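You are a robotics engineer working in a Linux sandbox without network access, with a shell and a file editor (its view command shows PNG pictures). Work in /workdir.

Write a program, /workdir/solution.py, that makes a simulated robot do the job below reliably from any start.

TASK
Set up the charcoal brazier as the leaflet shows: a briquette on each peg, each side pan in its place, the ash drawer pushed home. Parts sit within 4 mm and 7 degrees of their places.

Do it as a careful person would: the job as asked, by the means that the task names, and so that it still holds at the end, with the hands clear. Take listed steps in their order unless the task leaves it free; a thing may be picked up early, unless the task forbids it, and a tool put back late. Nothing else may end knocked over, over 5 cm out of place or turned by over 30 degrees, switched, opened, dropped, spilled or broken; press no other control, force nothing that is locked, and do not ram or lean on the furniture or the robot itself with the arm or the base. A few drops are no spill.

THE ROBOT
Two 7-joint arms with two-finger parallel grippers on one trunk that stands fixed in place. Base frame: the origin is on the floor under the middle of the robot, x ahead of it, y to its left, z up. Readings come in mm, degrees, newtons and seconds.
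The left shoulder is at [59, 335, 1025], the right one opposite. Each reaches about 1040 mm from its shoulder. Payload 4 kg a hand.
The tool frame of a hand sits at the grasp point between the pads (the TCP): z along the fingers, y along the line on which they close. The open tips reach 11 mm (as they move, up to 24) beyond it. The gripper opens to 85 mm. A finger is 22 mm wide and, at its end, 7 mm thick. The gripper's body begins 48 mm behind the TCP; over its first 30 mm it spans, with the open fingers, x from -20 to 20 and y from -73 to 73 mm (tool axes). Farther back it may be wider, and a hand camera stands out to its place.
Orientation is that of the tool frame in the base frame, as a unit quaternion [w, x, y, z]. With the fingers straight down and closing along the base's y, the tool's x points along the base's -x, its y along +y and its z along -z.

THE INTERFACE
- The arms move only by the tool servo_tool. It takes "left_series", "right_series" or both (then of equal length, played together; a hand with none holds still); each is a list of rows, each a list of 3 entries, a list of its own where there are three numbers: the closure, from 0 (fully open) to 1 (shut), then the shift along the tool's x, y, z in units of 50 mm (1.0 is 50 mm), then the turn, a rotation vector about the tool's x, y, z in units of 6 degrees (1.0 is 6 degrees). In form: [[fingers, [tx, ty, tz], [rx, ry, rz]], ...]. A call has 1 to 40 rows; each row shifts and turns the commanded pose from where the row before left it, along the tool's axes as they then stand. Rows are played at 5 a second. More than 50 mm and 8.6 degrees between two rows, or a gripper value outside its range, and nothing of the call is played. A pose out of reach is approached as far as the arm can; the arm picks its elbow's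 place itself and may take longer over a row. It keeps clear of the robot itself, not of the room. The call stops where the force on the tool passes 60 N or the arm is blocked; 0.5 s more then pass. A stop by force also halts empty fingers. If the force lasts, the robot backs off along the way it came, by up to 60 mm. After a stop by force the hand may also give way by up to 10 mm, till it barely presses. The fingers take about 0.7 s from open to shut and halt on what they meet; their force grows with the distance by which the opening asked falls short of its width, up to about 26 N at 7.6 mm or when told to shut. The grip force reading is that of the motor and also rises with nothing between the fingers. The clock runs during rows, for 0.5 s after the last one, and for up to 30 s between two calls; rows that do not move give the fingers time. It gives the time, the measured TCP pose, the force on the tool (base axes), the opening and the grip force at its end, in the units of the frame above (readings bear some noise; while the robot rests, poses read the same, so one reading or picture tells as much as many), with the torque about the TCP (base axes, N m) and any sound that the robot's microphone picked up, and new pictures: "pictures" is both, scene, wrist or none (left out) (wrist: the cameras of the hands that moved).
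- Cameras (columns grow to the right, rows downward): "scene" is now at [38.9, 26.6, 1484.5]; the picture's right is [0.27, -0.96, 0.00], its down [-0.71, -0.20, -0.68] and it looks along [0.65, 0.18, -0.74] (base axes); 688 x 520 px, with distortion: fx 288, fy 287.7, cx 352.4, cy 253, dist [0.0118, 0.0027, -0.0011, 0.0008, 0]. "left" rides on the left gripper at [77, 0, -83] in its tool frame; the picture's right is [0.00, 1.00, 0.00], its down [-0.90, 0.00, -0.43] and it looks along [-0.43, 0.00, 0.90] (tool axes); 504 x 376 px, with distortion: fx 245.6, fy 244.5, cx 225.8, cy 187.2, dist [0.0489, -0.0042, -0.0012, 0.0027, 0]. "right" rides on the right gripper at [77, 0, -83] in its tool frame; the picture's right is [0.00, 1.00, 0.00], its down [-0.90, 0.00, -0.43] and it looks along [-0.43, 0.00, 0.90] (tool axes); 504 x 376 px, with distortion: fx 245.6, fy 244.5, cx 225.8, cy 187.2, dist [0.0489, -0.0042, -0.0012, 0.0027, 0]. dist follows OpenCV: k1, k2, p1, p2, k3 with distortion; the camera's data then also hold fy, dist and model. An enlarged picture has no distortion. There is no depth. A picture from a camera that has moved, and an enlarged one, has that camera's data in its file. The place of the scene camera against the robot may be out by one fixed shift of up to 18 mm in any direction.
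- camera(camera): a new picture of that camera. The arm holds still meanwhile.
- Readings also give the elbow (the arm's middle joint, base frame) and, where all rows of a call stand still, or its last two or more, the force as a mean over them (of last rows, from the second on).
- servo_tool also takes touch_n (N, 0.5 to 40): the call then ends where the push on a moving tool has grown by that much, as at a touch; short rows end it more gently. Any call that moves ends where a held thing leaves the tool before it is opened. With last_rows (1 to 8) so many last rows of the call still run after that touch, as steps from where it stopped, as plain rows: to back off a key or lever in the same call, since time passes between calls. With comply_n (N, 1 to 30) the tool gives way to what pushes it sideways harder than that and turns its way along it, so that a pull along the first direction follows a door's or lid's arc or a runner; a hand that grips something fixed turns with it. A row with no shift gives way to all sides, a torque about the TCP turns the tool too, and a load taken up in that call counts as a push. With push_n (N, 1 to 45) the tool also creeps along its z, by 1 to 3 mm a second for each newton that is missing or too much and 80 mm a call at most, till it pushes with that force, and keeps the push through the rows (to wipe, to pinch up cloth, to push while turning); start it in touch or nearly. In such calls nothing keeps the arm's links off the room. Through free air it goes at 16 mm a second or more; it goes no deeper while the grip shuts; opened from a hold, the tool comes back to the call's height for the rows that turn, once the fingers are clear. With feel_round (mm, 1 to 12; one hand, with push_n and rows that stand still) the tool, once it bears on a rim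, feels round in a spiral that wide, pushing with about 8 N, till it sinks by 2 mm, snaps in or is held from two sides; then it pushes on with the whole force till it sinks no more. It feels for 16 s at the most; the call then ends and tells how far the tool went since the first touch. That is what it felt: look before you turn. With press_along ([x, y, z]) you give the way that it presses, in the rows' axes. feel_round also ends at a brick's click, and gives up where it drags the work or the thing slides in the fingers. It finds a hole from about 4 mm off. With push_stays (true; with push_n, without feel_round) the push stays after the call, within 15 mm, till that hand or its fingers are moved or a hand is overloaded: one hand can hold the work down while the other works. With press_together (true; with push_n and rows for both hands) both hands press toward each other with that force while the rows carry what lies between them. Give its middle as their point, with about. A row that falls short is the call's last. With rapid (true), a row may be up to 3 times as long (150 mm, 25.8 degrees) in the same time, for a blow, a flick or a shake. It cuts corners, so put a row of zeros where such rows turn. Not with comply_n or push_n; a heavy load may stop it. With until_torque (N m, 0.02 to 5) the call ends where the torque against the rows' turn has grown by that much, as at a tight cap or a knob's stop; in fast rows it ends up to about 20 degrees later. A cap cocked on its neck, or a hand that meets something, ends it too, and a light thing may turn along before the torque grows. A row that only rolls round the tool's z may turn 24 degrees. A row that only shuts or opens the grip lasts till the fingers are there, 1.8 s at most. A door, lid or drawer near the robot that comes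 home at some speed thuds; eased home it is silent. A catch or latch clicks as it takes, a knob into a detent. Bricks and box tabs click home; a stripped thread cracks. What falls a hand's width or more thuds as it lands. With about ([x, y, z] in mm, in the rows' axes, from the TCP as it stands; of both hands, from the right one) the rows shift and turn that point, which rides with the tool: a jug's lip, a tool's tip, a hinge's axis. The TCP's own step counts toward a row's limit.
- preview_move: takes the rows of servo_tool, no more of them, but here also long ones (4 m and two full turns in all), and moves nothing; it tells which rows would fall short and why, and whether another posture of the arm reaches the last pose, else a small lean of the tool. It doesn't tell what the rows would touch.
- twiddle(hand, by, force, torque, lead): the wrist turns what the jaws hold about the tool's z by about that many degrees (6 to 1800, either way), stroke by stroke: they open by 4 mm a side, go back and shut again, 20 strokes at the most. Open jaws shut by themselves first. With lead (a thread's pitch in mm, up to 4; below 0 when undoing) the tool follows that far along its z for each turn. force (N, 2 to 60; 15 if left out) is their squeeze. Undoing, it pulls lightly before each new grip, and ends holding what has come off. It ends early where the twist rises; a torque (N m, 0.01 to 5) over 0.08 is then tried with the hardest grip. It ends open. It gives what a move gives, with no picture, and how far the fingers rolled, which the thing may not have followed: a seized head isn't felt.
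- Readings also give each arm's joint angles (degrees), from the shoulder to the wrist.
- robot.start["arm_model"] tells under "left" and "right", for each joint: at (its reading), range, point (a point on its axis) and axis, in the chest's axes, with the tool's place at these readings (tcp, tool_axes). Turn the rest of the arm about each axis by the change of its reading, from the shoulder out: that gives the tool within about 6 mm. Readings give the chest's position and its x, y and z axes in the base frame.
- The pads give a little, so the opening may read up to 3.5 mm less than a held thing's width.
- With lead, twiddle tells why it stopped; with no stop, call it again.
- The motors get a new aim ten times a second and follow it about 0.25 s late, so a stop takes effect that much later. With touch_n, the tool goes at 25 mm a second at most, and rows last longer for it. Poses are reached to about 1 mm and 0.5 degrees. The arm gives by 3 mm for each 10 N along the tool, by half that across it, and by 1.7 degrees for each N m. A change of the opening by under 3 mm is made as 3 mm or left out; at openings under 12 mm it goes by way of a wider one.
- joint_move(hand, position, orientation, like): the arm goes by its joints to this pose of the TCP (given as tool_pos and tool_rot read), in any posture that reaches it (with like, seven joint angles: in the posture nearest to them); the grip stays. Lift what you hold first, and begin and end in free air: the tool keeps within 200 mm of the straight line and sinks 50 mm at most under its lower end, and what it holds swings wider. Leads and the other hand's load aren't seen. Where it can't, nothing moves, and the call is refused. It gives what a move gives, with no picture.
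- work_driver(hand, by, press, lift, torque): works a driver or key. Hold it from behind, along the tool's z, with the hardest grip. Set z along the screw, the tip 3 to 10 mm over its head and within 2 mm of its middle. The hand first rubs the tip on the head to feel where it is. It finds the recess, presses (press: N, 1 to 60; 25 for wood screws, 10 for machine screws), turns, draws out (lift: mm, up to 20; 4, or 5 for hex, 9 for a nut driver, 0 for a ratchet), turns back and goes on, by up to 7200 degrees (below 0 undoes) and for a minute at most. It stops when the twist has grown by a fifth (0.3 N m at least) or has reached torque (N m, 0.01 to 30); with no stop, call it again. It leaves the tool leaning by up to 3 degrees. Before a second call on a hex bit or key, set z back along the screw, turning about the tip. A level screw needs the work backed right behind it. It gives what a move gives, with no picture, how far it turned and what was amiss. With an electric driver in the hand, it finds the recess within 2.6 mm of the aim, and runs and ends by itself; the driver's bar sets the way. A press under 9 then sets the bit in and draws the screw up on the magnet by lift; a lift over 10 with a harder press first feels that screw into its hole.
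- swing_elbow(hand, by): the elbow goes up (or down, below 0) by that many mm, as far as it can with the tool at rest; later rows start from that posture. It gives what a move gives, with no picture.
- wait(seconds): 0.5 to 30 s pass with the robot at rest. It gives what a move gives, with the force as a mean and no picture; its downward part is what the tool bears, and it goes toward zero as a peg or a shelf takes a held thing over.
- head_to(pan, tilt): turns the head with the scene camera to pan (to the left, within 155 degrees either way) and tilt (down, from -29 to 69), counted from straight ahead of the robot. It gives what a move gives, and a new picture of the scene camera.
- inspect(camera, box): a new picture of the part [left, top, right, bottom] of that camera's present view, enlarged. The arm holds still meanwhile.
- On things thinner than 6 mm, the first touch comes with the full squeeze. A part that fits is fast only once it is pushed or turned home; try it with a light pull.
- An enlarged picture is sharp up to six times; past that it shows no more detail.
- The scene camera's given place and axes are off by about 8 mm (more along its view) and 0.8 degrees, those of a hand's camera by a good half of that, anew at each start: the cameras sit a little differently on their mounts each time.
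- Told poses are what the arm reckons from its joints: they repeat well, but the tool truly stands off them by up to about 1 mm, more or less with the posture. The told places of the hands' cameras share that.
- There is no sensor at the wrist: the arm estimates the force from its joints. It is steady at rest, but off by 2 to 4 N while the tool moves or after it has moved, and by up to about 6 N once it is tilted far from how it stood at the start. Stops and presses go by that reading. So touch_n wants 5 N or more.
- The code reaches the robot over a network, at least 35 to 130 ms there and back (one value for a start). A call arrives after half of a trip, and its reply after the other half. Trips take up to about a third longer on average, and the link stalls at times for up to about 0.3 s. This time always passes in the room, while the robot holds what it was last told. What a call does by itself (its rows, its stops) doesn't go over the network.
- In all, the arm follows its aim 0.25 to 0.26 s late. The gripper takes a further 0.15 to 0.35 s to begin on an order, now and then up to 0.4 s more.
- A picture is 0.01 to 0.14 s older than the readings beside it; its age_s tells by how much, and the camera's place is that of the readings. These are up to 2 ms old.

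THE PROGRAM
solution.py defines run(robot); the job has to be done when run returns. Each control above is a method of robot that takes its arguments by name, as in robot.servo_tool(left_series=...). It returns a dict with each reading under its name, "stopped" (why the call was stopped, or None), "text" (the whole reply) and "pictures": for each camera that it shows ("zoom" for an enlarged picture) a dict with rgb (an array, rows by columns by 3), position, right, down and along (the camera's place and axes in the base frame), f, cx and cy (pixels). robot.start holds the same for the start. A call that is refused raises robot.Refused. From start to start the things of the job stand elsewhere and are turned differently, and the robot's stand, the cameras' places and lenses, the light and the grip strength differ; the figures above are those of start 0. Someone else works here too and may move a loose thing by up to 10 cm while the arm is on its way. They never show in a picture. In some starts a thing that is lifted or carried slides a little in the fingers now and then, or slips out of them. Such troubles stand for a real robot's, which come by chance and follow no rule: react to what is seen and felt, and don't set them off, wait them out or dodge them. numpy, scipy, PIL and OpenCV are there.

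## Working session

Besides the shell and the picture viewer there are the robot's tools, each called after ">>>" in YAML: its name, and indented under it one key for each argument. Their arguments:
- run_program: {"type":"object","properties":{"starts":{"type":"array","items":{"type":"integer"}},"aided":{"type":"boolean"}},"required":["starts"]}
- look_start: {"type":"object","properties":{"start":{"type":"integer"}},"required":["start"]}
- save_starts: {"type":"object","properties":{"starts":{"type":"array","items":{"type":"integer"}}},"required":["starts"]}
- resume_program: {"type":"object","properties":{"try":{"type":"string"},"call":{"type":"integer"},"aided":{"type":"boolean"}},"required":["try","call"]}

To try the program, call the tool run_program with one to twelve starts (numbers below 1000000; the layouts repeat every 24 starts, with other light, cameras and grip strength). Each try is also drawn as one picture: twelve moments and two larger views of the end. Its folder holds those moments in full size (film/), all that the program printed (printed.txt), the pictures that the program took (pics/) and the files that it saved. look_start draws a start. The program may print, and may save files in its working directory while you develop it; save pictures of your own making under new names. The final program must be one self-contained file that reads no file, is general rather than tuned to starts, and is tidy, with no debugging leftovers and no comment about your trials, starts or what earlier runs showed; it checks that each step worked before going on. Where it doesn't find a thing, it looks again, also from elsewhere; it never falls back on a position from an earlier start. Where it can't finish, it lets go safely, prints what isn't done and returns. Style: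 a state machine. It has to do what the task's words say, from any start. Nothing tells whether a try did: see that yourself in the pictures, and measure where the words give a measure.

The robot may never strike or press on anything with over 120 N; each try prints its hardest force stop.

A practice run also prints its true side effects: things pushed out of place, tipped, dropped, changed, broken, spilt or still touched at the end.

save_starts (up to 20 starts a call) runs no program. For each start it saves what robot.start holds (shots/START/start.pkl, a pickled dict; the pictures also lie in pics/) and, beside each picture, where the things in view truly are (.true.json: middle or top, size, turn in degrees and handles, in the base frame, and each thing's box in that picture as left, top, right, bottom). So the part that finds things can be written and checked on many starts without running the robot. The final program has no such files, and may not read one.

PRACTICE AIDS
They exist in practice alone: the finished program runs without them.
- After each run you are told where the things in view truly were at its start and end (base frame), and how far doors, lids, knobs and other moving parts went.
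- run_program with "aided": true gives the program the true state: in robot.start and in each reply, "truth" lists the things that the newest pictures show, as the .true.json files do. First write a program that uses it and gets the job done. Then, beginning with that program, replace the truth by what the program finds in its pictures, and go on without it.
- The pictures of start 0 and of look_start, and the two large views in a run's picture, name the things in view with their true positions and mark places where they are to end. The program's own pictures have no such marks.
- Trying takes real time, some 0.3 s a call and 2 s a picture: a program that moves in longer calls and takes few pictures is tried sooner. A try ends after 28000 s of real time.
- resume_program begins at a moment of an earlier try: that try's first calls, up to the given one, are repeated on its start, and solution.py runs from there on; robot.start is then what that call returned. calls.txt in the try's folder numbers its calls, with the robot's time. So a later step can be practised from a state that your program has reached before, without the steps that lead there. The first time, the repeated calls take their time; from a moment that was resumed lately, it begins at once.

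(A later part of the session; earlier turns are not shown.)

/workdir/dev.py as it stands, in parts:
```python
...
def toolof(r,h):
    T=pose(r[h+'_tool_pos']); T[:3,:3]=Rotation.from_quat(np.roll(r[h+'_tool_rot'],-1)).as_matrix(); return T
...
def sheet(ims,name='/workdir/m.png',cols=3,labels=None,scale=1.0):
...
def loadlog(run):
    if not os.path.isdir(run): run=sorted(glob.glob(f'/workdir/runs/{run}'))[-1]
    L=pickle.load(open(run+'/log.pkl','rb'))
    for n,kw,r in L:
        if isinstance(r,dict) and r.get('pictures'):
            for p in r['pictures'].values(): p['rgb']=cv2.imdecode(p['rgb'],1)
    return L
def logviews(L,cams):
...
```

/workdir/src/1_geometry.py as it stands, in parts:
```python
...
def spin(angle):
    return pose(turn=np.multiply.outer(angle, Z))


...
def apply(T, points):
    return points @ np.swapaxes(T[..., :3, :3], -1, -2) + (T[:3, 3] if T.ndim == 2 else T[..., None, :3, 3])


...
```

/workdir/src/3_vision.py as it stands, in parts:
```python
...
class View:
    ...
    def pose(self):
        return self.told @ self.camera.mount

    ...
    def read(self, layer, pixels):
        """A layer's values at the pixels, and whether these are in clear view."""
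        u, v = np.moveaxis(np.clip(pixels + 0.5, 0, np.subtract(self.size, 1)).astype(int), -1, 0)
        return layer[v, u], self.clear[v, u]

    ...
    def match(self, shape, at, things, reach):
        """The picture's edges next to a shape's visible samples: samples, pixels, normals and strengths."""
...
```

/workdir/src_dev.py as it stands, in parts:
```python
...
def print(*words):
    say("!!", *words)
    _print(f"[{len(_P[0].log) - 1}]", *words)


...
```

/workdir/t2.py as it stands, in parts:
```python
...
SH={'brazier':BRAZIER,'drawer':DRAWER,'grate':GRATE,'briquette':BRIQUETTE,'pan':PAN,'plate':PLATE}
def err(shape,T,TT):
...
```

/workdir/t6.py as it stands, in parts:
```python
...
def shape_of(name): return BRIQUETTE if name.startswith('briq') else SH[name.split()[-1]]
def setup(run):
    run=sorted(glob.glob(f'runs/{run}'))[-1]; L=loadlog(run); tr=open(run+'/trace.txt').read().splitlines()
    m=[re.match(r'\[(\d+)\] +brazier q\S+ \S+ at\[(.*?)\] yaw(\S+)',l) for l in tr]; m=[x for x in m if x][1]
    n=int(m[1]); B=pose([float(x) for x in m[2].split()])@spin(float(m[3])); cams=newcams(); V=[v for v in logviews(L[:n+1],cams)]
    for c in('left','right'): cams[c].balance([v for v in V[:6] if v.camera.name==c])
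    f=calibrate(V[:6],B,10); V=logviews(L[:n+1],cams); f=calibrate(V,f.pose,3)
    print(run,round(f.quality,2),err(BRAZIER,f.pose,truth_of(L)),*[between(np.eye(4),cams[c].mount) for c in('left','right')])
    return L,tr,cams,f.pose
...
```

```bash
cd /workdir && cat runs/010_start3/trace.txt | grep -v "^\[[0-9]*\] [a-z_]*$" | cut -c1-200 | sed -n 14,170p
```

```text
[49]    find briquette 5 0.91 q0.66 seen1.00 at[ 640.1 -296.6  747.5] yaw10.6 tilt15.4
[49]    find briquette 4 0.91 q0.63 seen1.00 at[ 768.2 -314.1  741.5] yaw50.5 tilt0.0
[49]    find briquette 3 0.88 q0.66 seen1.00 at[ 713.1 -233.5  749. ] yaw23.9 tilt0.0
[49]    find briquette 2 0.86 q0.64 seen1.00 at[ 536.4 -285.   747. ] yaw45.4 tilt17.7
[49]    find briquette 1 0.8 q0.63 seen1.00 at[ 602.7 -218.3  748.9] yaw22.9 tilt0.0
[49]    find fire grate 0.79 q0.59 seen0.91 at[719.4 381.  752.3] yaw30.3 tilt0.0
[70]    brazier q0.71 seen0.47 at[650.6 162.9 741.6] yaw90.2 tilt0.0 [ 5.4  5.5  0.4  0.1 -0.3  0.2] [ 1.3  0.8 -2.  -0.2  0.3 -0.6]
[76]    examine fire grate q0.75 seen1.00 at[720.6 381.  748.2] yaw29.9 tilt0.0
[76]    miss fire grate [217.9 -70.5 -49.4] -0.2 0.0
[76]    move left tilt10 w14 at[ 2. -0. 21.] c0.0 off-0
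[81]    near q0.79 seen0.76 at[720.8 380.6 748.7] yaw30.0 tilt0.1 [ 0.  -0.5  0.5  0.   0.   0.1]
[83]    gap 14.1 34.1
[87]    in hand q0.83 seen0.61 at[651.3 160.7 828.5] yaw-89.7 tilt0.4 [ 1.7  0.   0.7  0.  -0.2 -0.1]
[87]    slid? q0.83 seen0.61 at[651.3 160.7 828.5] yaw-89.8 tilt0.4 [ 1.8  0.   0.8  0.4 -0.  -0.2]
[87]    base q0.75 seen0.25 at[649.7 162.4 741.6] yaw90.3 tilt0.0 [-0.4  0.9  0.   0.  -0.   0.1]
[89]    lowered 0.4 False [ 0.1 -0.7  0.2] 14.1
[98]    examine fire grate q0.75 seen0.96 at[651.2 162.7 796.5] yaw-89.9 tilt0.0
[98]    miss fire grate [-0.2 -0.6 -1.1] -0.0 0.0
[106]    examine briquette 1 q0.90 seen1.00 at[ 603.9 -219.9  749.4] yaw20.9 tilt0.0
[106]    miss briquette 1 [ 108.5 -355.4  -55.1] -9.2 0.0
[106]    move left tilt20 w32 at[-0. -3. 16.] c0.4 off0
[114]    near q0.48 seen1.00 at[ 603.9 -219.8  749.3] yaw21.7 tilt0.2 [ 0.   0.1 -0.1  0.2 -0.1  0.8]
[116]    gap 31.9 34.3
[120]    in hand q0.73 seen0.58 at[687.4 141.5 828.5] yaw30.0 tilt0.5 [-0.2 -1.1 -0.6 -0.4 -0.1 -0. ]
[120]    slid? q0.70 seen0.57 at[685.7 147.1 826.1] yaw30.0 tilt8.2 [ 1.1  4.6 -3.   7.7 -2.6  0.1]
[120]    base q0.79 seen0.42 at[650.9 162.7 796.5] yaw-89.9 tilt0.0 [-0.  -0.3  0.  -0.  -0.  -0. ]
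[121]    lowered -0.1 False [-0.9 -0.3  3. ] 31.9
[130]    examine briquette 1 q0.73 seen1.00 at[686.1 142.  804.1] yaw29.3 tilt0.0
[130]    miss briquette 1 [-0.4 -0.5 -0.3] -0.8 0.0
[138]    examine briquette 3 q0.85 seen1.00 at[ 714.1 -233.6  749.1] yaw24.1 tilt1.1
[138]    miss briquette 3 [-185.7 -374.   -55.4] -6.0 1.1
[138]    move right tilt20 w32 at[ 3.  2. 16.] c1.9 off0
[143]    near q0.83 seen1.00 at[ 714.3 -233.8  748.9] yaw24.2 tilt0.7 [ 0.1 -0.2 -0.2  0.3  0.2  0.1]
[145]    gap 31.9 33.8
[149]    in hand q0.44 seen0.58 at[688.1 182.7 828.6] yaw30.1 tilt0.3 [-0.2 -0.5 -0.3 -0.3  0.4 -0.1]
[149]    slid? q0.63 seen0.61 at[684.4 175.8 825.1] yaw31.1 tilt10.4 [-6.8 -4.7 -3.7 -4.7  9.5  1.2]
[149]    base q0.69 seen0.36 at[652.5 163.4 796.5] yaw-89.8 tilt0.0 [-0.7  1.3  0.1 -0.   0.   0.1]
[152]    lowered 9.2 True [-1.1  0.3  2.9] 31.9
[153] !! briquette 3: it caught on the way in
[154]    in hand q0.61 seen0.60 at[687.  183.9 828.3] yaw29.8 tilt0.2 [ 0.4 -0.   0.2 -0.  -0.1 -0.1]
[154]    slid? q0.76 seen0.62 at[687.1 183.9 828.4] yaw29.7 tilt0.2 [ 0.5 -0.1  0.2  0.1  0.  -0.1]
[154]    base q0.75 seen0.30 at[652.2 163.4 796.5] yaw-89.8 tilt0.0 [-0.7  1.   0.1  0.   0.   0. ]
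[156]    lowered 9.1 True [-0.7  0.4  3.9] 31.9
[157] !! briquette 3: it caught on the way in
[158]    in hand q0.78 seen0.61 at[689.4 183.1 828.7] yaw30.1 tilt0.2 [ 0.1  0.1  0.2 -0.1 -0.  -0.1]
[158]    slid? q0.64 seen0.60 at[689.3 183.2 828.6] yaw30.6 tilt0.2 [ 0.   0.1  0.1 -0.1 -0.   0.3]
[158]    base q0.75 seen0.29 at[652.3 163.6 796.5] yaw-89.8 tilt0.0 [-0.9  1.1  0.1  0.   0.   0.1]
[160]    lowered 9.0 True [-0.8  0.1  3.4] 31.9
[161] !! briquette 3: it caught on the way in
[162]    in hand q0.79 seen0.62 at[684.8 182.7 828.4] yaw30.0 tilt0.3 [-0.2 -0.  -0.4 -0.   0.  -0.1]
[162]    slid? q0.77 seen0.58 at[688.3 188.7 832.4] yaw29.6 tilt10.7 [ 5.8  3.4  3.7  5.1 -9.3 -0.1]
[162]    base q0.76 seen0.31 at[652.4 163.6 796.5] yaw-89.8 tilt0.0 [-0.9  1.2  0.1  0.   0.   0.1]
[164]    lowered 8.5 True [-0.7 -0.2  2.6] 31.9
[165] !! briquette 3: it caught on the way in
[166]    in hand q0.64 seen0.61 at[686.1 180.6 829.3] yaw30.0 tilt0.1 [ 0.3  0.   0.  -0.1  0.  -0.1]
[166]    slid? q0.77 seen0.60 at[689.6 186.6 833.6] yaw29.8 tilt10.8 [ 6.3  3.6  4.3  5.5 -9.2  0.1]
[166]    base q0.81 seen0.32 at[652.3 163.6 796.5] yaw-89.8 tilt0.0 [-0.9  1.1  0.1 -0.   0.   0. ]
[168]    lowered -0.2 False [-1.  -1.8  6.1] 31.9
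[177]    examine briquette 3 q0.82 seen1.00 at[687.  186.5 805.4] yaw29.2 tilt0.0
[177]    miss briquette 3 [1.9 2.6 1. ] -0.9 0.0
[177]    move left tilt6 w32 at[ 1.  0. 16.] c0.2 off0
[185]    near q0.81 seen1.00 at[686.2 185.2 805.3] yaw29.1 tilt0.1 [-1.3 -0.8 -0.1 -0.   0.1 -0.1]
[187]    gap 31.9 33.9
[191]    in hand q0.48 seen0.60 at[685.9 182.3 827.7] yaw29.6 tilt0.4 [-0.3 -0.6 -0.6  0.   0.1 -0.1]
[191]    slid? q0.73 seen0.60 at[686.2 181.6 826.9] yaw30.0 tilt0.3 [-0.4 -1.4 -1.4 -0.  -0.   0.3]
[191]    base q0.72 seen0.39 at[651.6 163.4 796.5] yaw-89.8 tilt0.0 [-0.7  0.4  0.  -0.   0.   0. ]
[193]    lowered -0.5 False [-0.4 -1.3  2.3] 31.9
[202]    examine briquette 3 q0.89 seen0.92 at[686.6 182.9 803.8] yaw30.0 tilt0.6
[202]    miss briquette 3 [-0.2 -0.1 -0.6] -0.2 0.6
[210]    examine briquette 2 q0.81 seen1.00 at[ 538.5 -287.2  746.5] yaw45.7 tilt20.0
[210]    miss briquette 2 [ 408.5 -120.   -59.1] 15.6 20.0
[210]    move left tilt30 w32 at[-0. -2. 16.] c0.4 off0
[218]    near q0.80 seen1.00 at[ 537.8 -288.3  746.3] yaw45.7 tilt20.2 [-1.3 -0.4  0.   0.  -0.2 -0.1]
[220]    gap 31.9 34.1
[224]    in hand q0.50 seen0.59 at[651.8 121.  826.5] yaw150.0 tilt0.8 [-0.3  1.  -0.6  0.7 -0.1 -0.1]
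[224]    slid? q0.60 seen0.62 at[645.3 108.2 821.1] yaw151.2 tilt18.8 [-1.  15.4 -6.  18.7  0.3  1.1]
[224]    base q0.77 seen0.66 at[651.4 163.2 796.5] yaw-89.8 tilt0.0 [-0.5  0.2  0.1 -0.   0.   0.1]
[226]    lowered 22.9 True [-0.4 -0.1 -0.3] 31.9
[227] !! briquette 2: it caught on the way in
[228]    in hand q0.56 seen0.63 at[651.4 122.3 828.5] yaw150.3 tilt0.4 [-0.1 -0.5  0.1 -0.2 -0.  -0. ]
[228]    slid? q0.53 seen0.63 at[651.3 122.3 827.2] yaw150.6 tilt1.3 [ 0.  -0.4 -1.1 -1.  -0.3  0.3]
[228]    base q0.78 seen0.55 at[651.3 163.2 796.5] yaw-89.7 tilt0.0 [-0.4  0.1  0.  -0.   0.   0.1]
[230]    lowered 24.2 True [-0.2 -1.2  0.9] 31.9
[231] !! briquette 2: it caught on the way in
[232]    in hand q0.60 seen0.63 at[652.8 122.  828.3] yaw150.2 tilt0.8 [-0.1 -0.1 -0.4 -0.7  0.  -0. ]
[232]    slid? q0.63 seen0.64 at[652.9 121.7 827.1] yaw149.0 tilt0.6 [-0.3  0.2 -1.6 -0.5  0.2 -1.3]
[232]    base q0.76 seen0.55 at[651.4 163.3 796.5] yaw-89.7 tilt0.0 [-0.6  0.2  0.1 -0.   0.   0.1]
[234]    lowered 5.4 True [-0.7 -1.3  1.7] 31.9
[235] !! briquette 2: it caught on the way in
[236]    in hand q0.68 seen0.63 at[649.3 121.  828.8] yaw149.7 tilt0.2 [-0.   0.7  0.1  0.2 -0.  -0. ]
[236]    slid? q0.74 seen0.59 at[655.2 131.5 839.7] yaw148.2 tilt17.7 [  0.1 -11.5  11.1 -17.5  -0.6  -1.7]
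[236]    base q0.76 seen0.55 at[651.3 163.1 796.5] yaw-89.8 tilt0.0 [-0.4  0.1  0.1 -0.   0.   0.1]
[238]    lowered 5.5 True [-0.3 -1.4  1.1] 31.9
[239] !! briquette 2: it caught on the way in
[240]    in hand q0.64 seen0.63 at[651.4 119.7 828.2] yaw150.3 tilt0.1 [-0.  -0.3  0.1  0.1  0.   0. ]
[240]    slid? q0.65 seen0.63 at[651.2 119.9 829. ] yaw150.6 tilt0.6 [ 0.2 -0.4  0.8  0.1 -0.5  0.3]
[240]    base q0.78 seen0.55 at[651.4 163.1 796.5] yaw-89.7 tilt0.0 [-0.4  0.2  0.  -0.   0.   0.1]
[242]    lowered 23.4 True [-0.6 -0.1  0. ] 31.9
[243] !! briquette 2: it caught on the way in
[244]    in hand q0.65 seen0.63 at[651.1 124.6 828.6] yaw150.3 tilt0.3 [-0.   0.1 -0.2  0.   0.   0. ]
[244]    slid? q0.64 seen0.63 at[651.2 124.5 828.1] yaw151.6 tilt0.1 [-0.2  0.1 -0.8  0.2  0.1  1.3]
[244]    base q0.74 seen0.55 at[651.2 163.2 796.5] yaw-89.8 tilt0.0 [-0.5  0.1  0.1 -0.   0.   0.1]
[246]    lowered 24.1 True [-0.5 -1.7 -0.2] 31.9
[247] !! briquette 2: it caught on the way in
[248]    in hand q0.62 seen0.63 at[656.  122.3 829.5] yaw150.2 tilt0.3 [-0.  -0.5  0.9  0.1 -0.  -0. ]
[248]    slid? q0.58 seen0.63 at[655.9 122.8 828.2] yaw150.6 tilt0.6 [ 0.3 -0.9 -0.4 -0.7 -0.4  0.3]
[248]    base q0.79 seen0.52 at[651.4 163.  796.5] yaw-89.7 tilt0.0 [-0.3  0.2  0.  -0.   0.   0.1]
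[250]    lowered 5.6 True [ 0.  -0.8  1.1] 31.9
[251] !! briquette 2: it caught on the way in
[251] !! briquette 2: it does not go in
[254]    in hand q0.60 seen0.63 at[ 537.7 -286.7  770.1] yaw45.9 tilt19.9 [ 0.  -0.8 -0.7  0.3 -0.   0. ]
[254]    slid? q0.71 seen0.60 at[ 542.4 -295.4  782.2] yaw45.3 tilt35.0 [  0.1 -13.    9.  -18.1   0.1  -0.5]
[256]    lowered -0.6 True [-0.3  0.4  2.6] 31.9
[265]    examine briquette 2 q0.86 seen1.00 at[ 538.5 -287.7  746.1] yaw44.6 tilt20.0
[265]    miss briquette 2 [ 408.9 -120.   -59.5] 14.5 20.0
[265]    move left tilt25 w32 at[-0. -1. 16.] c0.4 off0
[270]    near q0.82 seen1.00 at[ 538.1 -287.2  746. ] yaw45.1 tilt20.5 [ 0.1  0.6  0.1 -0.1 -0.6  0.3]
[272]    gap 31.9 34.2
[276]    in hand q0.27 seen0.60 at[649.4 122.  826.7] yaw150.4 tilt0.7 [ 0.1  0.6  0.5  0.6 -0.1  0.1]
[276]    slid? q0.77 seen0.59 at[650.  120.9 828.6] yaw150.2 tilt1.2 [-0.9  1.2  2.4  1.  -0.6 -0.1]
[276]    base q0.70 seen0.65 at[651.4 163.1 796.5] yaw-89.7 tilt0.0 [-0.4  0.2  0.1 -0.   0.   0.1]
[279]    lowered 1.2 False [-1.2  0.2  4.7] 31.9
[288]    examine briquette 2 q0.89 seen0.93 at[651.8 121.6 804.9] yaw150.1 tilt0.0
[288]    miss briquette 2 [0.1 0.5 0.5] -0.0 0.0
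[296]    examine briquette 5 q0.82 seen1.00 at[ 641.6 -297.4  746.8] yaw12.6 tilt17.5
[296]    miss briquette 5 [-506.5   10.8  -58.5] -17.5 17.5
[296]    move right tilt22 w32 at[ 1.  0. 16.] c4.4 via[550.  38. 742.]
[301]    near q0.85 seen1.00 at[ 642.  -298.1  746.4] yaw12.6 tilt17.7 [ 0.2 -0.8 -0.2  0.3 -0.1 -0. ]
[303]    gap 31.9 33.8
[307]    in hand q0.42 seen0.08 at[552.   38.8 762.4] yaw30.0 tilt0.1 [-0.3 -0.2  0.3 -0.   0.1  0. ]
[307]    slid? q0.38 seen0.08 at[544.9  23.9 760. ] yaw28.1 tilt25.5 [-13.9  -9.6  -2.1 -13.9  21.4   0.8]
[309]    lowered -1.8 True [ 0.8 -0.4  3.2] 31.9
[318]    examine briquette 5 q0.85 seen1.00 at[551.1  38.5 739.6] yaw29.6 tilt0.0
[318]    miss briquette 5 [-165.   100.4  -64.9] -0.5 0.0
[318]    move left tilt0 w32 at[-0.  0. 16.] c0.1 off0
[326]    near q0.85 seen1.00 at[550.1  37.9 739.7] yaw30.0 tilt0.2 [-1.2  0.   0.2 -0.  -0.2  0.4]
[328]    gap 31.9 34.1
[332]    in hand q0.65 seen0.63 at[651.6 203.1 828.3] yaw90.0 tilt2.3 [ 0.3  0.4 -1.3  1.  -1.8 -0.1]
[332]    slid? q0.81 seen0.64 at[652.9 200.8 830.2] yaw89.5 tilt1.3 [-1.9 -0.9  0.6 -0.7 -0.8 -0.6]
[332]    base q0.77 seen0.52 at[650.9 162.6 796.5] yaw-89.8 tilt0.0 [ 0.1 -0.3  0.1 -0.  -0.   0.1]
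[334]    lowered 0.8 False [-1.1 -1.1  4.4] 31.9
[343]    examine briquette 5 q0.82 seen1.00 at[651.4 204.  804.3] yaw90.5 tilt0.0
[343]    miss briquette 5 [ 0.3 -0.3 -0.2] 0.4 0.0
[351]    examine briquette 4 q0.88 seen1.00 at[ 769.7 -314.3  741.8] yaw50.5 tilt0.0
[351]    miss briquette 4 [ 96.  472.  -62.6] 20.4 0.0
[351]    move right tilt12 w32 at[ 2. -1. 16.] c0.7 off0
[356]    near q0.82 seen1.00 at[ 769.8 -314.6  741.3] yaw50.9 tilt0.1 [-0.2 -0.3 -0.5 -0.   0.1  0.4]
[359]    gap 31.9 34.1
[363]    in hand q0.77 seen0.57 at[615.5 143.1 828.6] yaw30.6 tilt0.2 [-0.4  0.4  0.2  0.   0.   0.2]
[363]    slid? q0.61 seen0.60 at[614.3 144.4 828.1] yaw28.5 tilt2.6 [-0.8  2.3 -0.3  2.5  0.3 -2. ]
[363]    base q0.68 seen0.49 at[651.3 164.2 796.5] yaw-89.7 tilt0.0 [-1.5  0.2  0.1  0.   0.   0.1]
[364]    lowered 0.9 True [ 0.1 -1.   3.5] 31.9
[373]    examine briquette 4 q0.86 seen1.00 at[615.8 143.1 805.2] yaw29.1 tilt0.0
[373]    miss briquette 4 [-0.6 -0.8  0.7] -1.0 0.0
[379]    examine briquette 6 q0.83 seen1.00 at[ 977.5 -277.1  741. ] yaw-2.4 tilt0.0
[379]    miss briquette 6 [-543.   219.   -63.4] 27.5 0.0
[379]    move right tilt50 w32 at[ 6.  3. 17.] c6.8 via[550.  38. 742.]
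```

```bash
cd /workdir && cat dev.py t2.py t5.py t6.py t_plan.py dump.py
```

```text
"""offline helpers: from dev import *"""
import sys,time,pickle,glob,json,os
for _f in sorted(glob.glob('/workdir/src/*.py')): exec(compile(open(_f).read(),_f,'exec'))
from PIL import Image,ImageDraw
np.set_printoptions(suppress=True,precision=2,linewidth=200)
cv2.setNumThreads(1)
def toolof(r,h):
    T=pose(r[h+'_tool_pos']); T[:3,:3]=Rotation.from_quat(np.roll(r[h+'_tool_rot'],-1)).as_matrix(); return T
def draw(v,items,z=2,gamma=.6,things=(),crop=None):
    rgb=np.clip(np.exp(v.image)-10,0,255); rgb=(255*(rgb/255.)**gamma); rgb[...,2]+=40*(1-v.clear)
    im=cv2.resize(np.clip(rgb,0,255).astype('uint8'),None,fx=z,fy=z,interpolation=cv2.INTER_CUBIC)
    for it in items:
        S,T=it[:2]; col=it[2] if len(it)>2 else (0,255,255)
        px,_,sh=v.outline(S,T,slice(None)); k=np.flatnonzero(sh&(v.read(v.clear,px)[1]>0)); k=v.unhidden(S,T,things,k)
        for u in (px[k]+.5)*z-.5: cv2.circle(im,(int(round(u[0]*8)),int(round(u[1]*8))),6,col,-1,cv2.LINE_AA,3)
    if crop is not None:
        c=(v.pixels(apply(inv(v.pose),crop[0]))*z).astype(int); h=crop[1]*z
        im=cv2.getRectSubPix(im,(2*h,2*h),(float(c[0]),float(c[1])))
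    return im
def sheet(ims,name='/workdir/m.png',cols=3,labels=None,scale=1.0):
    ims=[Image.fromarray(np.asarray(i)) for i in ims]
    if scale!=1: ims=[i.resize((int(i.width*scale),int(i.height*scale)),Image.LANCZOS) for i in ims]
    w=max(i.width for i in ims);h=max(i.height for i in ims)
    o=Image.new('RGB',(w*cols,h*((len(ims)+cols-1)//cols)))
    for k,i in enumerate(ims):
        if labels is not None: ImageDraw.Draw(i).text((3,3),str(labels[k]),fill=(255,255,0))
        o.paste(i,(w*(k%cols),h*(k//cols)))
    o.save(name)
def loadlog(run):
    if not os.path.isdir(run): run=sorted(glob.glob(f'/workdir/runs/{run}'))[-1]
    L=pickle.load(open(run+'/log.pkl','rb'))
    for n,kw,r in L:
        if isinstance(r,dict) and r.get('pictures'):
            for p in r['pictures'].values(): p['rgb']=cv2.imdecode(p['rgb'],1)
    return L
def logviews(L,cams):
    out=[]; last=None
    for i,(n,kw,r) in enumerate(L):
        if not isinstance(r,dict): continue
        if 'left_tool_pos' in r: last=r
        if i and r.get('pictures'):
            for c,p in r['pictures'].items():
                c=kw.get('camera',c)
                v=View(p,cams[c],*(() if c=='scene' else (toolof(last,c),last[c+'_finger_gap']))); v.call=i; out.append(v)
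    return out
def truth_of(L,upto=None):
    T={}
    for n,kw,r in L[:upto]:
        if isinstance(r,dict):
            for t in r.get('truth') or []: T[(t['name'],tuple(t['centre']) if 'briq' in t['name'] else 0)]=t
    return list(T.values())
def newcams(): return {c:Camera(c) for c in('left','right','scene')}
from dev import *
SH={'brazier':BRAZIER,'drawer':DRAWER,'grate':GRATE,'briquette':BRIQUETTE,'pan':PAN,'plate':PLATE}
def err(shape,T,TT):
    c=apply(T,shape.centre); best=None
    for t in TT:
        if SH.get(t['name'].split()[-1]) is shape:
            d=c-t['centre']
            if best is None or norm(d)<norm(best[0]): best=(d,t)
    if best is None: return ''
    d,t=best; per=shape.period; y=(bearing(T[:3,0])+(90 if shape is PAN else 0)-t['yaw']+per/2)%per-per/2
    return f"d{d.round(1)} yaw{y:.1f} tilt{tilt_of(T):.0f}/{t['tilt']}"
if __name__=='__main__':
  for run in sys.argv[1:]:
    L=loadlog(run); cams=newcams(); V=logviews(L,cams); TT=truth_of(L); t0=time.time()
    for c in('left','right'): cams[c].balance([v for v in V[:8] if v.camera.name==c])
    B=[t for t in TT if t['name']=='charcoal brazier'][0]
    g=Overhead(V[:8],B['centre'],250,3).peaks(signs_of(BRAZIER,'rust'),[0],740)[0][1]; print(g[:3,3])
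    f=calibrate(V[:8],g,10); print(f.quality,f.seen,err(BRAZIER,f.pose,TT),[between(np.eye(4),cams[c].mount) for c in('left','right')],time.time()-t0)
    turns=f.pose@spin(np.arange(0,360,1.)); 
    k=np.flatnonzero(abs(BRAZIER.tangents[:,0]*BRAZIER.points[:,1]-BRAZIER.tangents[:,1]*BRAZIER.points[:,0])<0.9*norm(BRAZIER.points[:,:2],axis=1)); k=k[(BRAZIER.points[k,2]>96)&(abs(BRAZIER.tangents[k,2])<.1)]; print(len(k))
    a=sum(agreement(BRAZIER,turns[:90],v,k,1) for v in V[:8]); sc=a[0]/a[1]; print(sc.argmax(),sc.max(),np.median(sc))
    f=calibrate(V[:8],turns[sc.argmax()],10); print(f.quality,f.seen,err(BRAZIER,f.pose,TT),[between(np.eye(4),cams[c].mount) for c in('left','right')],time.time()-t0)
    V=logviews(L,cams)
    O=Overhead(V,f.pose[:3,3],720,3)
    for shape,col,n in((LEAFLET,'white',1),(PLATE,'brass',1),(PAN,'red',1),(PAN,'green',1),(PAN,'yellow',1),(PAN,'white',1),(GRATE,'dark',1),(DRAWER,'steel',1),(BRIQUETTE,'dark',6)):
        t0=time.time(); P=O.peaks(signs_of(shape,col),np.arange(0,shape.period,6 if shape.period>60 else 90),740+(shape is not LEAFLET)*6)
        print(col,round(time.time()-t0,1))
        for s,T in P[:n+2]: print('    ',round(s,2),T[:2,3],round(bearing(T[:3,0])),err(shape,T,TT))
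from t2 import *
L=loadlog(sys.argv[1]); a,b=map(int,sys.argv[2:4]); h=sys.argv[4]
for i in range(a,b):
    n,kw,r=L[i]
    if n=='servo_tool':
        rows=kw.get(h+'_series',[]); print(i,len(rows),kw.get('touch_n'),r[h+'_tool_pos'],r[h+'_ft_force'],r[h+'_ft_torque'],r[h+'_finger_gap'],(r['stopped'] or '')[:60], [ (t['centre'],t['tilt']) for t in r.get('truth',[]) if 'drawer' in t['name']])
    else: print(i,n)
"""re-run calibration and all 'examine' fits of runs, compare with truth"""
from t2 import *
import re,dev
COL={'kimchi':'red','corn':'yellow','chilli':'green','garlic':'white','grill':'brass','ash':'steel','fire':'dark','briquette':'dark'}
def shape_of(name): return BRIQUETTE if name.startswith('briq') else SH[name.split()[-1]]
def setup(run):
    run=sorted(glob.glob(f'runs/{run}'))[-1]; L=loadlog(run); tr=open(run+'/trace.txt').read().splitlines()
    m=[re.match(r'\[(\d+)\] +brazier q\S+ \S+ at\[(.*?)\] yaw(\S+)',l) for l in tr]; m=[x for x in m if x][1]
    n=int(m[1]); B=pose([float(x) for x in m[2].split()])@spin(float(m[3])); cams=newcams(); V=[v for v in logviews(L[:n+1],cams)]
    for c in('left','right'): cams[c].balance([v for v in V[:6] if v.camera.name==c])
    f=calibrate(V[:6],B,10); V=logviews(L[:n+1],cams); f=calibrate(V,f.pose,3)
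    print(run,round(f.quality,2),err(BRAZIER,f.pose,truth_of(L)),*[between(np.eye(4),cams[c].mount) for c in('left','right')])
    return L,tr,cams,f.pose
if __name__=='__main__':
  for run in sys.argv[2:]:
    L,tr,cams,B=setup(run); V=logviews(L,cams); br=Thing('b',BRAZIER); br.pose=B
    for l in tr:
        m=re.match(r'\[(\d+)\] +examine (.*) q(\S+) \S+ at\[(.*?)\] yaw(\S+) tilt(\S+)',l)
        if m and re.search(sys.argv[1],m[2]):
            n=int(m[1]); vs=[v for v in V if v.call<=n][-2:]; t=Thing(m[2],shape_of(m[2]),colour=COL[m[2].split()[0]])
            g=pose([float(x) for x in m[4].split()])@spin(float(m[5]))
            if g[2,3]>790 and t.shape is BRIQUETTE and n%3: continue
            f=pin_down(t,g,vs,[br]); print(f'  {n} {m[2][:9]:9s} z{g[2,3]:.0f} q{m[3]}->{f.quality:.2f}',err(t.shape,f.pose,L[n][2]['truth']))
import sys,time,pickle
exec(''.join(open(f'src/{f}').read() for f in('1_geometry.py','2_parts.py','4_planning.py')))
from dump import things
np.set_printoptions(suppress=True,precision=1,linewidth=200)
print({n:len(s.grips.tools) for n,s in dict(g=GRATE,p=PLATE,q=BRIQUETTE,k=PAN,d=DRAWER).items()},len(hand_balls(40)))
def tp(t,shape):
    T=pose([t['centre'][0],t['centre'][1],t['foot_top_z'][0] if not t['tilt'] else 745],[0,0,t['yaw']-(90 if shape is PAN else 0)])
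    if t['tilt']==90: T=pose(t['centre'],[0,0,t['yaw']])@pose(turn=90*Y)@pose(-18*Z)
    return T
class G:
    def __init__(s,ang,B): s.F=spin(ang); s.c=(inv(s.F)@B)[:3,3]
    def spots(s,shape,others):
        r=min(shape.radius,70); P=lattice(np.arange(s.c[0]-200+r*.6,s.c[0]+250,25),np.arange(s.c[1]-450,s.c[1]+450,25),[744])
        T=(s.F@pose(P))[:,None]@spin(np.arange(0,shape.period if shape.period>20 else 1,15)); T=T.reshape(-1,4,4)
        return T[clearance(shape.skin,T,others,0)>20]
def desc(m):
    return f"{m.arm.side[0]} tilt{angle_of(m.grip[:3,2],-Z):.0f} w{m.width} at{apply(m.grip,fingertip(m.width)*Z).round()} c{m.cost:.1f}"+('' if m.final else f' via{m.goal.rest[:2,3].round()}')
for s in map(int,sys.argv[1:]):
    t0=time.time(); d=pickle.load(open(f'shots/{s}/start.pkl','rb')); arms=[Reach(d,h) for h in('left','right')]; arms[0].side='left';arms[1].side='right'
    TT=things(s); W=[]
    def add(name,shape,seat=None):
        for t in TT:
            if t['name'].endswith(name): x=Thing(name,shape,seat); x.pose=tp(t,shape); W.append(x)
    add('charcoal brazier',BRAZIER);add('grate',GRATE,GRATE_SEAT);add('briquette',BRIQUETTE)
    for f in PAN_SEATS: add(f+' side pan',PAN,PAN_SEATS[f])
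    add('plate',PLATE,PLATE_SEAT);add('drawer',DRAWER,DRAWER_SEAT)
    B=W[0].pose; pan=d['head pan, tilt'][0]; g=G(45 if pan>35 else -45 if pan<-15 else 0,B); free=list(range(6)); print('== start',s)
    for x in W[1:]:
        if x.shape is BRIQUETTE:
            k=max(free,key=lambda k:min(norm((B@GRATE_SEAT@PEG_SEATS[k])[:3,3]-a.shoulder) for a in arms)); free.remove(k); x.seat=GRATE_SEAT@PEG_SEATS[k]
        out=[]
        for hop in range(3):
            pl=Planner(arms,x,[o for o in W if o is not x],740); m=pl.plan(seat_goals(x.shape,B@x.seat),g)
            if m is None: out.append('NONE'); break
            out.append(desc(m)); x.pose=m.goal.rest
            if m.final: break
        if m and x.shape is PAN: out.append(f'drop{m.goal.release[2,3]-m.goal.rest[2,3]:.0f}')
        if m and x.shape is DRAWER:
            short=-between(B@x.seat,x.pose)[0]; out.append(f'short{short:.0f}')
            while short>3:
                p=pl.push(B@x.seat,short)
                if p is None: out.append('NOPUSH');break
                short=p[2]; out.append(f'push {p[0].side[0]} z{p[1][:3,2]} to {short}')
        if not m or len(out)>1+(x.shape is PAN) or m.cost>3: print('  ',x.name[:7],' | '.join(out))
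    print('   time',round(time.time()-t0))
import json,glob,pickle,sys,numpy as np
def things(s):
    seen={}
    for c in ['scene','left','right']:
        for t in json.load(open(f'shots/{s}/pics/000_{c}.true.json'))['things']:
            seen[(t['name'],tuple(t['centre']))]=t
    return [t for k,t in sorted(seen.items())]
if __name__=='__main__':
  for s in range(24):
    d=pickle.load(open(f'shots/{s}/start.pkl','rb'))
    T=things(s)
    o=f'{s:2d} pan{d["head pan, tilt"][0]:.0f} '
    for t in T:
        n=t['name']
        k={'ash drawer':'D','charcoal brazier':'B','domed grill plate':'P','fire grate':'G','charcoal brazier leaflet':'L'}.get(n)
        if k: o+=f"{k}({t['centre'][0]:.0f},{t['centre'][1]:.0f},y{t['yaw']:.0f}"+(f",t{t['tilt']}" if t['tilt'] else '')+") "
    print(o)
    print('     pans',[(t['name'][:3],int(t['centre'][0]),int(t['centre'][1]),int(t['yaw']),t['tilt']) for t in T if 'side pan' in t['name'] and (t['tilt'] or t['name'][:3] in ('gar',))],'briq tilts',[t['tilt'] for t in T if 'briq' in t['name']], 'npans',sum('side pan' in t['name'] for t in T))
```

```bash
cd /workdir && cat > t7.py <<'EOF'
"""truth of held part relative to plan at each align picture"""
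from t6 import *
for run in sys.argv[1:]:
    run=sorted(glob.glob(f'runs/{run}'))[-1]; L=loadlog(run); tr=open(run+'/trace.txt').read().splitlines(); name=None; print(run)
    for j,l in enumerate(tr):
        m=re.match(r'\[(\d+)\] +examine (.*) q',l)
        if m: name=m[2]
        m=re.match(r'\[(\d+)\] +in hand q(\S+) \S+ at\[(.*?)\] yaw(\S+) tilt(\S+) \[(.*?)\]',l)
        if m:
            n=int(m[1]); S=shape_of(name); g=pose([float(x) for x in m[3].split()])@spin(float(m[4]))
            m2=re.match(r'\[(\d+)\] +slid\? q(\S+) \S+ at\[(.*?)\] yaw(\S+) tilt(\S+) \[(.*?)\]',tr[j+1])
            print(n,name[:11].ljust(11),'q',m[2],err(S,g,L[n][2]['truth']).replace('tilt0/','true tilt '),'fit tilt',m[5],'| slid q',m2[2],m2[5])
EOF
python3 t7.py 010_start3 010_start1 010_start2 010_start5 | cut -c1-130
```

```text
runs/010_start3
87 fire grate  q 0.83 d[ 0.3 -1.3  1.5] yaw0.3 true tilt 0 fit tilt 0.4 | slid q 0.83 0.4
120 briquette 1 q 0.73 d[ 0.4 -0.5  0.5] yaw0.0 true tilt 0 fit tilt 0.5 | slid q 0.70 8.2
149 briquette 3 q 0.44 d[ 0.1 -0.3  0.6] yaw-0.9 true tilt 1 fit tilt 0.3 | slid q 0.63 10.4
154 briquette 3 q 0.61 d[-1.  -3.1 -3.7] yaw-0.2 true tilt 11 fit tilt 0.2 | slid q 0.76 0.2
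158 briquette 3 q 0.78 d[-0.6 -3.9 -3.3] yaw0.1 true tilt 11 fit tilt 0.2 | slid q 0.64 0.2
162 briquette 3 q 0.79 d[-0.2 -3.3 -3.6] yaw0.0 true tilt 11 fit tilt 0.3 | slid q 0.77 10.7
166 briquette 3 q 0.64 d[-0.9 -3.4 -3.7] yaw0.0 true tilt 11 fit tilt 0.1 | slid q 0.77 10.8
191 briquette 3 q 0.48 d[-0.1 -0.7  0.7] yaw-0.4 true tilt 0 fit tilt 0.4 | slid q 0.73 0.3
224 briquette 2 q 0.50 d[-0.2 -1.   0.5] yaw0.0 true tilt 0 fit tilt 0.8 | slid q 0.60 18.8
228 briquette 2 q 0.56 d[-2.6 -5.7 -8.5] yaw2.3 true tilt 19 fit tilt 0.4 | slid q 0.53 1.3
232 briquette 2 q 0.60 d[-3.2 -6.  -8.7] yaw2.2 true tilt 19 fit tilt 0.8 | slid q 0.63 0.6
236 briquette 2 q 0.68 d[-2.7 -7.  -9.2] yaw2.7 true tilt 18 fit tilt 0.2 | slid q 0.74 17.7
240 briquette 2 q 0.64 d[-2.6 -6.3 -8.8] yaw2.3 true tilt 18 fit tilt 0.1 | slid q 0.65 0.6
244 briquette 2 q 0.65 d[-2.9 -6.4 -9.4] yaw2.3 true tilt 19 fit tilt 0.3 | slid q 0.64 0.1
248 briquette 2 q 0.62 d[-3.  -6.7 -8.5] yaw2.2 true tilt 18 fit tilt 0.3 | slid q 0.58 0.6
254 briquette 2 q 0.60 d[ 4.7  3.3 -8.9] yaw9.9 true tilt 36 fit tilt 19.9 | slid q 0.71 35.0
276 briquette 2 q 0.27 d[-0.6  0.  -0.3] yaw0.4 true tilt 1 fit tilt 0.7 | slid q 0.77 1.2
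307 briquette 5 q 0.42 d[1.  0.8 0.4] yaw0.0 true tilt 1 fit tilt 0.1 | slid q 0.38 25.5
332 briquette 5 q 0.65 d[-1.4  1.1 -0.7] yaw-0.0 true tilt 0 fit tilt 2.3 | slid q 0.81 1.3
363 briquette 4 q 0.77 d[0.5 0.1 1.6] yaw0.6 true tilt 0 fit tilt 0.2 | slid q 0.61 2.6
390 briquette 6 q 0.30 d[1.1 1.3 2.4] yaw-0.1 true tilt 2 fit tilt 0.1 | slid q 0.82 2.6
416 briquette 6 q 0.69 d[-0.9 -1.2  1.2] yaw0.0 true tilt 0 fit tilt 0.2 | slid q 0.67 0.6
445 kimchi pan  q 0.59 d[ 1.1 -0.5 -0.7] yaw-0.7 true tilt 2 fit tilt 1.6 | slid q 0.86 1.1
476 corn pan    q 0.56 d[ 1.7 -0.4 -0.9] yaw1.8 true tilt 0 fit tilt 1.4 | slid q 0.64 2.1
501 corn pan    q 0.62 d[-0.3 -0.6 -1.5] yaw-0.1 true tilt 1 fit tilt 1.0 | slid q 0.74 1.1
534 chilli pan  q 0.63 d[-0.8  0.2  1.3] yaw-1.3 true tilt 2 fit tilt 1.1 | slid q 0.75 3.6
562 garlic pan  q 0.58 d[ 2.2  2.4 -2.1] yaw1.1 true tilt 1 fit tilt 2.4 | slid q 0.77 3.9
594 grill plate q 0.92 d[-0.4 -1.3  1.2] yaw0.1 true tilt 1 fit tilt 0.8 | slid q 0.92 1.3
625 ash drawer  q 0.33 d[ 0.8 -0.6  4.3] yaw-0.4 true tilt 3 fit tilt 0.5 | slid q 0.61 4.2
629 ash drawer  q 0.63 d[ 1.5  0.6 -1.6] yaw-1.2 true tilt 3 fit tilt 0.2 | slid q 0.65 0.9
634 ash drawer  q 0.65 d[ 1.5  0.4 -1.7] yaw-1.0 true tilt 3 fit tilt 0.5 | slid q 0.77 2.6
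runs/010_start1
88 fire grate  q 0.79 d[ 0.8 -0.1  0.7] yaw0.2 true tilt 0 fit tilt 0.3 | slid q 0.80 0.0
115 briquette 3 q 0.60 d[ 0.2 -0.1 -0.5] yaw0.4 true tilt 0 fit tilt 0.9 | slid q 0.76 0.3
144 briquette 2 q 0.80 d[-0.1  0.2 -0.7] yaw-0.1 true tilt 1 fit tilt 0.0 | slid q 0.80 0.2
171 briquette 6 q 0.80 d[-0.1  0.3 -0.4] yaw-0.1 true tilt 0 fit tilt 0.3 | slid q 0.79 1.3
223 briquette 5 q 0.57 d[-0.2  0.  -0.7] yaw-0.6 true tilt 0 fit tilt 0.1 | slid q 0.72 0.4
251 briquette 1 q 0.56 d[1.1 1.9 1.8] yaw-0.4 true tilt 5 fit tilt 2.9 | slid q 0.77 3.8
280 briquette 4 q 0.84 d[ 0.4  0.3 -0.4] yaw-0.1 true tilt 0 fit tilt 0.2 | slid q 0.77 8.9
302 briquette 4 q 0.77 d[-0.3  1.2  0.1] yaw0.5 true tilt 0 fit tilt 0.9 | slid q 0.76 1.0
330 kimchi pan  q 0.60 d[-1.9 -0.8  0.1] yaw-1.0 true tilt 3 fit tilt 0.3 | slid q 0.68 1.5
358 corn pan    q 0.62 d[-0.7  0.6 -4.3] yaw0.3 true tilt 4 fit tilt 0.3 | slid q 0.61 0.5
387 chilli pan  q 0.37 d[ 0.9 -1.1  5.8] yaw0.0 true tilt 0 fit tilt 0.7 | slid q 0.67 1.5
442 garlic pan  q 0.57 d[-0.7  0.  -3.2] yaw-0.3 true tilt 0 fit tilt 0.1 | slid q 0.70 1.5
447 garlic pan  q 0.67 d[-0.6 -1.   1.8] yaw-2.6 true tilt 2 fit tilt 0.3 | slid q 0.57 5.2
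451 garlic pan  q 0.69 d[-1.4 -1.6  2. ] yaw-3.1 true tilt 1 fit tilt 0.4 | slid q 0.65 1.7
455 garlic pan  q 0.64 d[-1.  -1.1  2.1] yaw-2.2 true tilt 1 fit tilt 0.3 | slid q 0.60 1.5
483 grill plate q 0.75 d[ 1.4 -0.1  3.1] yaw0.2 true tilt 0 fit tilt 0.6 | slid q 0.83 0.6
511 ash drawer  q 0.54 d[ 0.7 -0.6 -0.8] yaw0.5 true tilt 1 fit tilt 0.3 | slid q 0.65 0.9
516 ash drawer  q 0.53 d[0.5 1.6 1.9] yaw0.2 true tilt 1 fit tilt 0.6 | slid q 0.68 1.5
runs/010_start2
91 fire grate  q 0.78 d[ 0.1 -1.3  1.7] yaw-0.4 true tilt 0 fit tilt 0.3 | slid q 0.79 0.1
118 briquette 4 q 0.79 d[ 0.5 -1.3  0.4] yaw0.3 true tilt 0 fit tilt 0.0 | slid q 0.80 0.3
146 briquette 2 q 0.72 d[ 1.3 -1.2  0.7] yaw0.0 true tilt 0 fit tilt 0.5 | slid q 0.77 0.3
175 briquette 5 q 0.77 d[0.1 0.3 0.6] yaw-0.7 true tilt 0 fit tilt 0.4 | slid q 0.72 3.7
202 briquette 3 q 0.83 d[ 0.1 -1.2 -0.1] yaw0.3 true tilt 0 fit tilt 0.4 | slid q 0.68 20.0
230 briquette 1 q 0.84 d[-0.5 -0.9  0.8] yaw0.1 true tilt 0 fit tilt 0.7 | slid q 0.69 5.6
258 briquette 6 q 0.80 d[-0.8 -0.4  0.5] yaw-0.2 true tilt 0 fit tilt 0.2 | slid q 0.85 6.0
279 briquette 6 q 0.63 d[ 1.4 -1.4  0.2] yaw0.3 true tilt 0 fit tilt 0.3 | slid q 0.71 0.6
310 kimchi pan  q 0.50 d[ 0.1 -0.2 -0.4] yaw-0.2 true tilt 3 fit tilt 0.4 | slid q 0.83 3.8
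339 corn pan    q 0.65 d[0.5 0.5 2.2] yaw-0.5 true tilt 2 fit tilt 0.2 | slid q 0.70 0.8
367 chilli pan  q 0.57 d[0.3 0.4 0.2] yaw-0.5 true tilt 1 fit tilt 0.4 | slid q 0.74 2.4
397 garlic pan  q 0.66 d[ 1.1  0.1 -2.9] yaw-0.3 true tilt 2 fit tilt 0.6 | slid q 0.79 1.5
425 grill plate q 0.73 d[ 0.6 -0.9  0.9] yaw0.1 true tilt 0 fit tilt 0.3 | slid q 0.84 0.4
453 ash drawer  q 0.47 d[2.4 0.5 0.7] yaw0.3 true tilt 1 fit tilt 0.8 | slid q 0.61 1.0
runs/010_start5
95 fire grate  q 0.34 d[-0.4  0.3 -1.4] yaw0.2 true tilt 0 fit tilt 0.2 | slid q 0.81 0.6
123 briquette 1 q 0.70 d[ 0.9 -0.4 -0.5] yaw-0.2 true tilt 0 fit tilt 0.9 | slid q 0.64 1.2
152 briquette 2 q 0.44 d[1.2 1.5 2.2] yaw0.1 true tilt 0 fit tilt 0.6 | slid q 0.74 0.5
211 briquette 3 q 0.49 d[1.2 0.8 0.4] yaw-0.1 true tilt 0 fit tilt 0.1 | slid q 0.68 0.5
238 briquette 5 q 0.57 d[ 1.4 -0.4  0.2] yaw0.1 true tilt 1 fit tilt 0.8 | slid q 0.71 0.2
269 briquette 6 q 0.46 d[-1.7 -0.5 -0.3] yaw0.1 true tilt 1 fit tilt 0.4 | slid q 0.77 0.2
```

```bash
cd /workdir && cat > t8.py <<'EOF'
"""true slide of held part in tool frame between grasp and align"""
from t6 import *
for run in sys.argv[1:]:
    run=sorted(glob.glob(f'runs/{run}'))[-1]; L=loadlog(run); tr=open(run+'/trace.txt').read().splitlines(); name=None; print(run); c0=None
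    for j,l in enumerate(tr):
        m=re.match(r'\[(\d+)\] +examine (.*) q',l)
        if m: name=m[2]
        m=re.match(r'\[(\d+)\] +move (\w+) (\S+) (\S+)',l)
        if m: side=m[2]; mv=m[3]+' '+m[4]
        m=re.match(r'\[(\d+)\] +near q\S+ \S+ at\[(.*?)\]',l)
        if m: near=int(m[1]); at=np.array([float(x) for x in m[2].split()])
        def tru(n,p):
            TT=[t for t in L[n][2]['truth'] if SH.get(t['name'].split()[-1]) is shape_of(name)]
            return min(TT,key=lambda t:norm(p-t['centre'])) if TT else None
        m=re.match(r'\[(\d+)\] +gap',l)
        if m:
            t0=tru(near,at); c0=apply(inv(toolof(L[int(m[1])][2],side)),np.array(t0['centre'],float)); first=True
        m=re.match(r'\[(\d+)\] +in hand q(\S+) \S+ at\[(.*?)\]',l)
        if m and first:
            n=int(m[1]); t=tru(n,np.array([float(x) for x in m[3].split()])); first=False
            k=max(i for i in range(n) if isinstance(L[i][2],dict) and side+'_tool_pos' in L[i][2])
            c1=apply(inv(toolof(L[k][2],side)),np.array(t['centre'],float))
            print(n,name[:11].ljust(11),side[0],mv,'slide in tool',(c1-c0).round(1),'tilt',t0['tilt'],'->',t['tilt'])
EOF
python3 t8.py 010_start3 010_start1 010_start2 010_start5 | cut -c1-130
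cat > /tmp/v.py <<'EOF'
import sys; sys.path.insert(0,'/workdir')
from t6 import *
L,tr,cams,B=setup('010_start3'); V={v.call:v for v in logviews(L,cams)}
ims=[]
for n in (149,224,276,363):
    v=V[n]; rgb=np.clip(np.exp(v.image)-10,0,255); rgb=(255*(rgb/255.)**.5).astype('uint8')
    ims.append(cv2.resize(rgb[130:376,90:370],None,fx=2,fy=2,interpolation=cv2.INTER_CUBIC))
sheet(ims,cols=2)
EOF
python3 /tmp/v.py
```

```text
runs/010_start3
87 fire grate  l tilt10 w14 slide in tool [-0.1  0.5 -0.3] tilt 0 -> 0
120 briquette 1 l tilt20 w32 slide in tool [ 0.8 -0.2  0.1] tilt 0 -> 0
149 briquette 3 r tilt20 w32 slide in tool [ 0.3  1.1 -0.2] tilt 0 -> 1
191 briquette 3 l tilt6 w32 slide in tool [0.6 0.2 0.2] tilt 0 -> 0
224 briquette 2 l tilt30 w32 slide in tool [-0.1  0.4 -0.1] tilt 20 -> 0
276 briquette 2 l tilt25 w32 slide in tool [ 0.3  1.  -0. ] tilt 21 -> 1
307 briquette 5 r tilt22 w32 slide in tool [-1.1 -0.3  0.1] tilt 18 -> 1
332 briquette 5 l tilt0 w32 slide in tool [-0.1 -1.9  0.2] tilt 0 -> 0
363 briquette 4 r tilt12 w32 slide in tool [-0.3  0.2  0.4] tilt 0 -> 0
390 briquette 6 r tilt50 w32 slide in tool [-1.   0.6  0. ] tilt 0 -> 2
416 briquette 6 l tilt0 w32 slide in tool [-0.8 -0.1  0.4] tilt 0 -> 0
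445 kimchi pan  l tilt2 w42 slide in tool [-0.4  0.2 -0.5] tilt 0 -> 2
476 corn pan    r tilt10 w42 slide in tool [-1.4 -0.3  0.4] tilt 0 -> 0
501 corn pan    l tilt20 w42 slide in tool [ 0.4 -0.6  0.5] tilt 0 -> 1
534 chilli pan  r tilt9 w42 slide in tool [ 0.8 -0.  -0. ] tilt 0 -> 2
562 garlic pan  r tilt28 w42 slide in tool [-0.9  0.4 -1.1] tilt 0 -> 1
594 grill plate l tilt29 w20 slide in tool [ 0.1 -0.4  0.2] tilt 6 -> 1
625 ash drawer  l tilt0 w2 slide in tool [ 0.8 -1.4  2.7] tilt 0 -> 3
runs/010_start1
88 fire grate  l tilt0 w14 slide in tool [-0.4 -0.9  0.4] tilt 0 -> 0
115 briquette 3 l tilt0 w32 slide in tool [-1.8 -0.9 -0.3] tilt 0 -> 0
144 briquette 2 l tilt0 w32 slide in tool [-0.3 -0.7 -0.2] tilt 0 -> 1
171 briquette 6 l tilt12 w32 slide in tool [ 0.1 -0.2  0.1] tilt 0 -> 0
223 briquette 5 l tilt0 w32 slide in tool [-0.6  0.3 -0. ] tilt 0 -> 0
251 briquette 1 l tilt13 w32 slide in tool [-2.1 -0.5  2.5] tilt 16 -> 5
280 briquette 4 l tilt40 w32 slide in tool [ 0.2  0.  -0.4] tilt 0 -> 0
302 briquette 4 l tilt0 w32 slide in tool [-0.4 -0.6  0.5] tilt 0 -> 0
330 kimchi pan  l tilt3 w42 slide in tool [ 0.4 -0.1  0.2] tilt 0 -> 3
358 corn pan    l tilt5 w42 slide in tool [-0.4 -0.5  0.6] tilt 0 -> 4
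387 chilli pan  l tilt1 w42 slide in tool [ 0.1 -2.3  6.2] tilt 0 -> 0
442 garlic pan  l tilt0 w42 slide in tool [ 0.5 -0.5 -0.1] tilt 0 -> 0
483 grill plate l tilt15 w20 slide in tool [-1.3  0.   3.4] tilt 0 -> 0
511 ash drawer  l tilt19 w16 slide in tool [-0.9  0.3 -0.3] tilt 0 -> 1
runs/010_start2
91 fire grate  l tilt0 w14 slide in tool [ 0.2 -0.6  0.5] tilt 0 -> 0
118 briquette 4 l tilt6 w32 slide in tool [-0.3 -1.  -0. ] tilt 0 -> 0
146 briquette 2 l tilt0 w32 slide in tool [ 0.4 -0.2  0.2] tilt 0 -> 0
175 briquette 5 l tilt12 w32 slide in tool [-0.   1.3  0.7] tilt 0 -> 0
202 briquette 3 l tilt13 w32 slide in tool [-0.3  1.2 -0.8] tilt 16 -> 0
230 briquette 1 l tilt0 w32 slide in tool [-1.1 -0.7  0.3] tilt 0 -> 0
258 briquette 6 l tilt40 w32 slide in tool [0.  1.1 0.4] tilt 0 -> 0
279 briquette 6 l tilt6 w32 slide in tool [1.2 0.7 0. ] tilt 0 -> 0
310 kimchi pan  l tilt3 w42 slide in tool [ 0.9  0.3 -0.1] tilt 0 -> 3
339 corn pan    l tilt2 w42 slide in tool [0.7 2.2 0.4] tilt 0 -> 2
367 chilli pan  l tilt1 w42 slide in tool [-0.5  1.6  0.2] tilt 0 -> 1
397 garlic pan  l tilt2 w42 slide in tool [-1.2 -1.   0.1] tilt 0 -> 2
425 grill plate l tilt5 w20 slide in tool [ 1.3 -1.  -0.3] tilt 5 -> 0
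453 ash drawer  l tilt40 w6 slide in tool [-0.4  1.   0.8] tilt 0 -> 1
runs/010_start5
95 fire grate  r tilt20 w14 slide in tool [ 0.3  0.3 -0.4] tilt 0 -> 0
123 briquette 1 r tilt6 w32 slide in tool [0.6 1.4 0.3] tilt 0 -> 0
152 briquette 2 r tilt8 w32 slide in tool [-2.6 -1.8  3.4] tilt 0 -> 0
211 briquette 3 r tilt6 w32 slide in tool [ 0.3 -0.8 -0.4] tilt 0 -> 0
238 briquette 5 r tilt18 w32 slide in tool [0.2 1.2 0.5] tilt 19 -> 1
269 briquette 6 r tilt25 w32 slide in tool [-0.3 -0.1  0. ] tilt 26 -> 1
runs/010_start3 0.71 d[ 0.6 -0.1  3.6] yaw0.1 tilt0/0 [ 5.42  5.53  0.32  0.08 -0.31  0.19] [ 1.34  0.75 -2.08 -0.25  0.27 -0.59]
```

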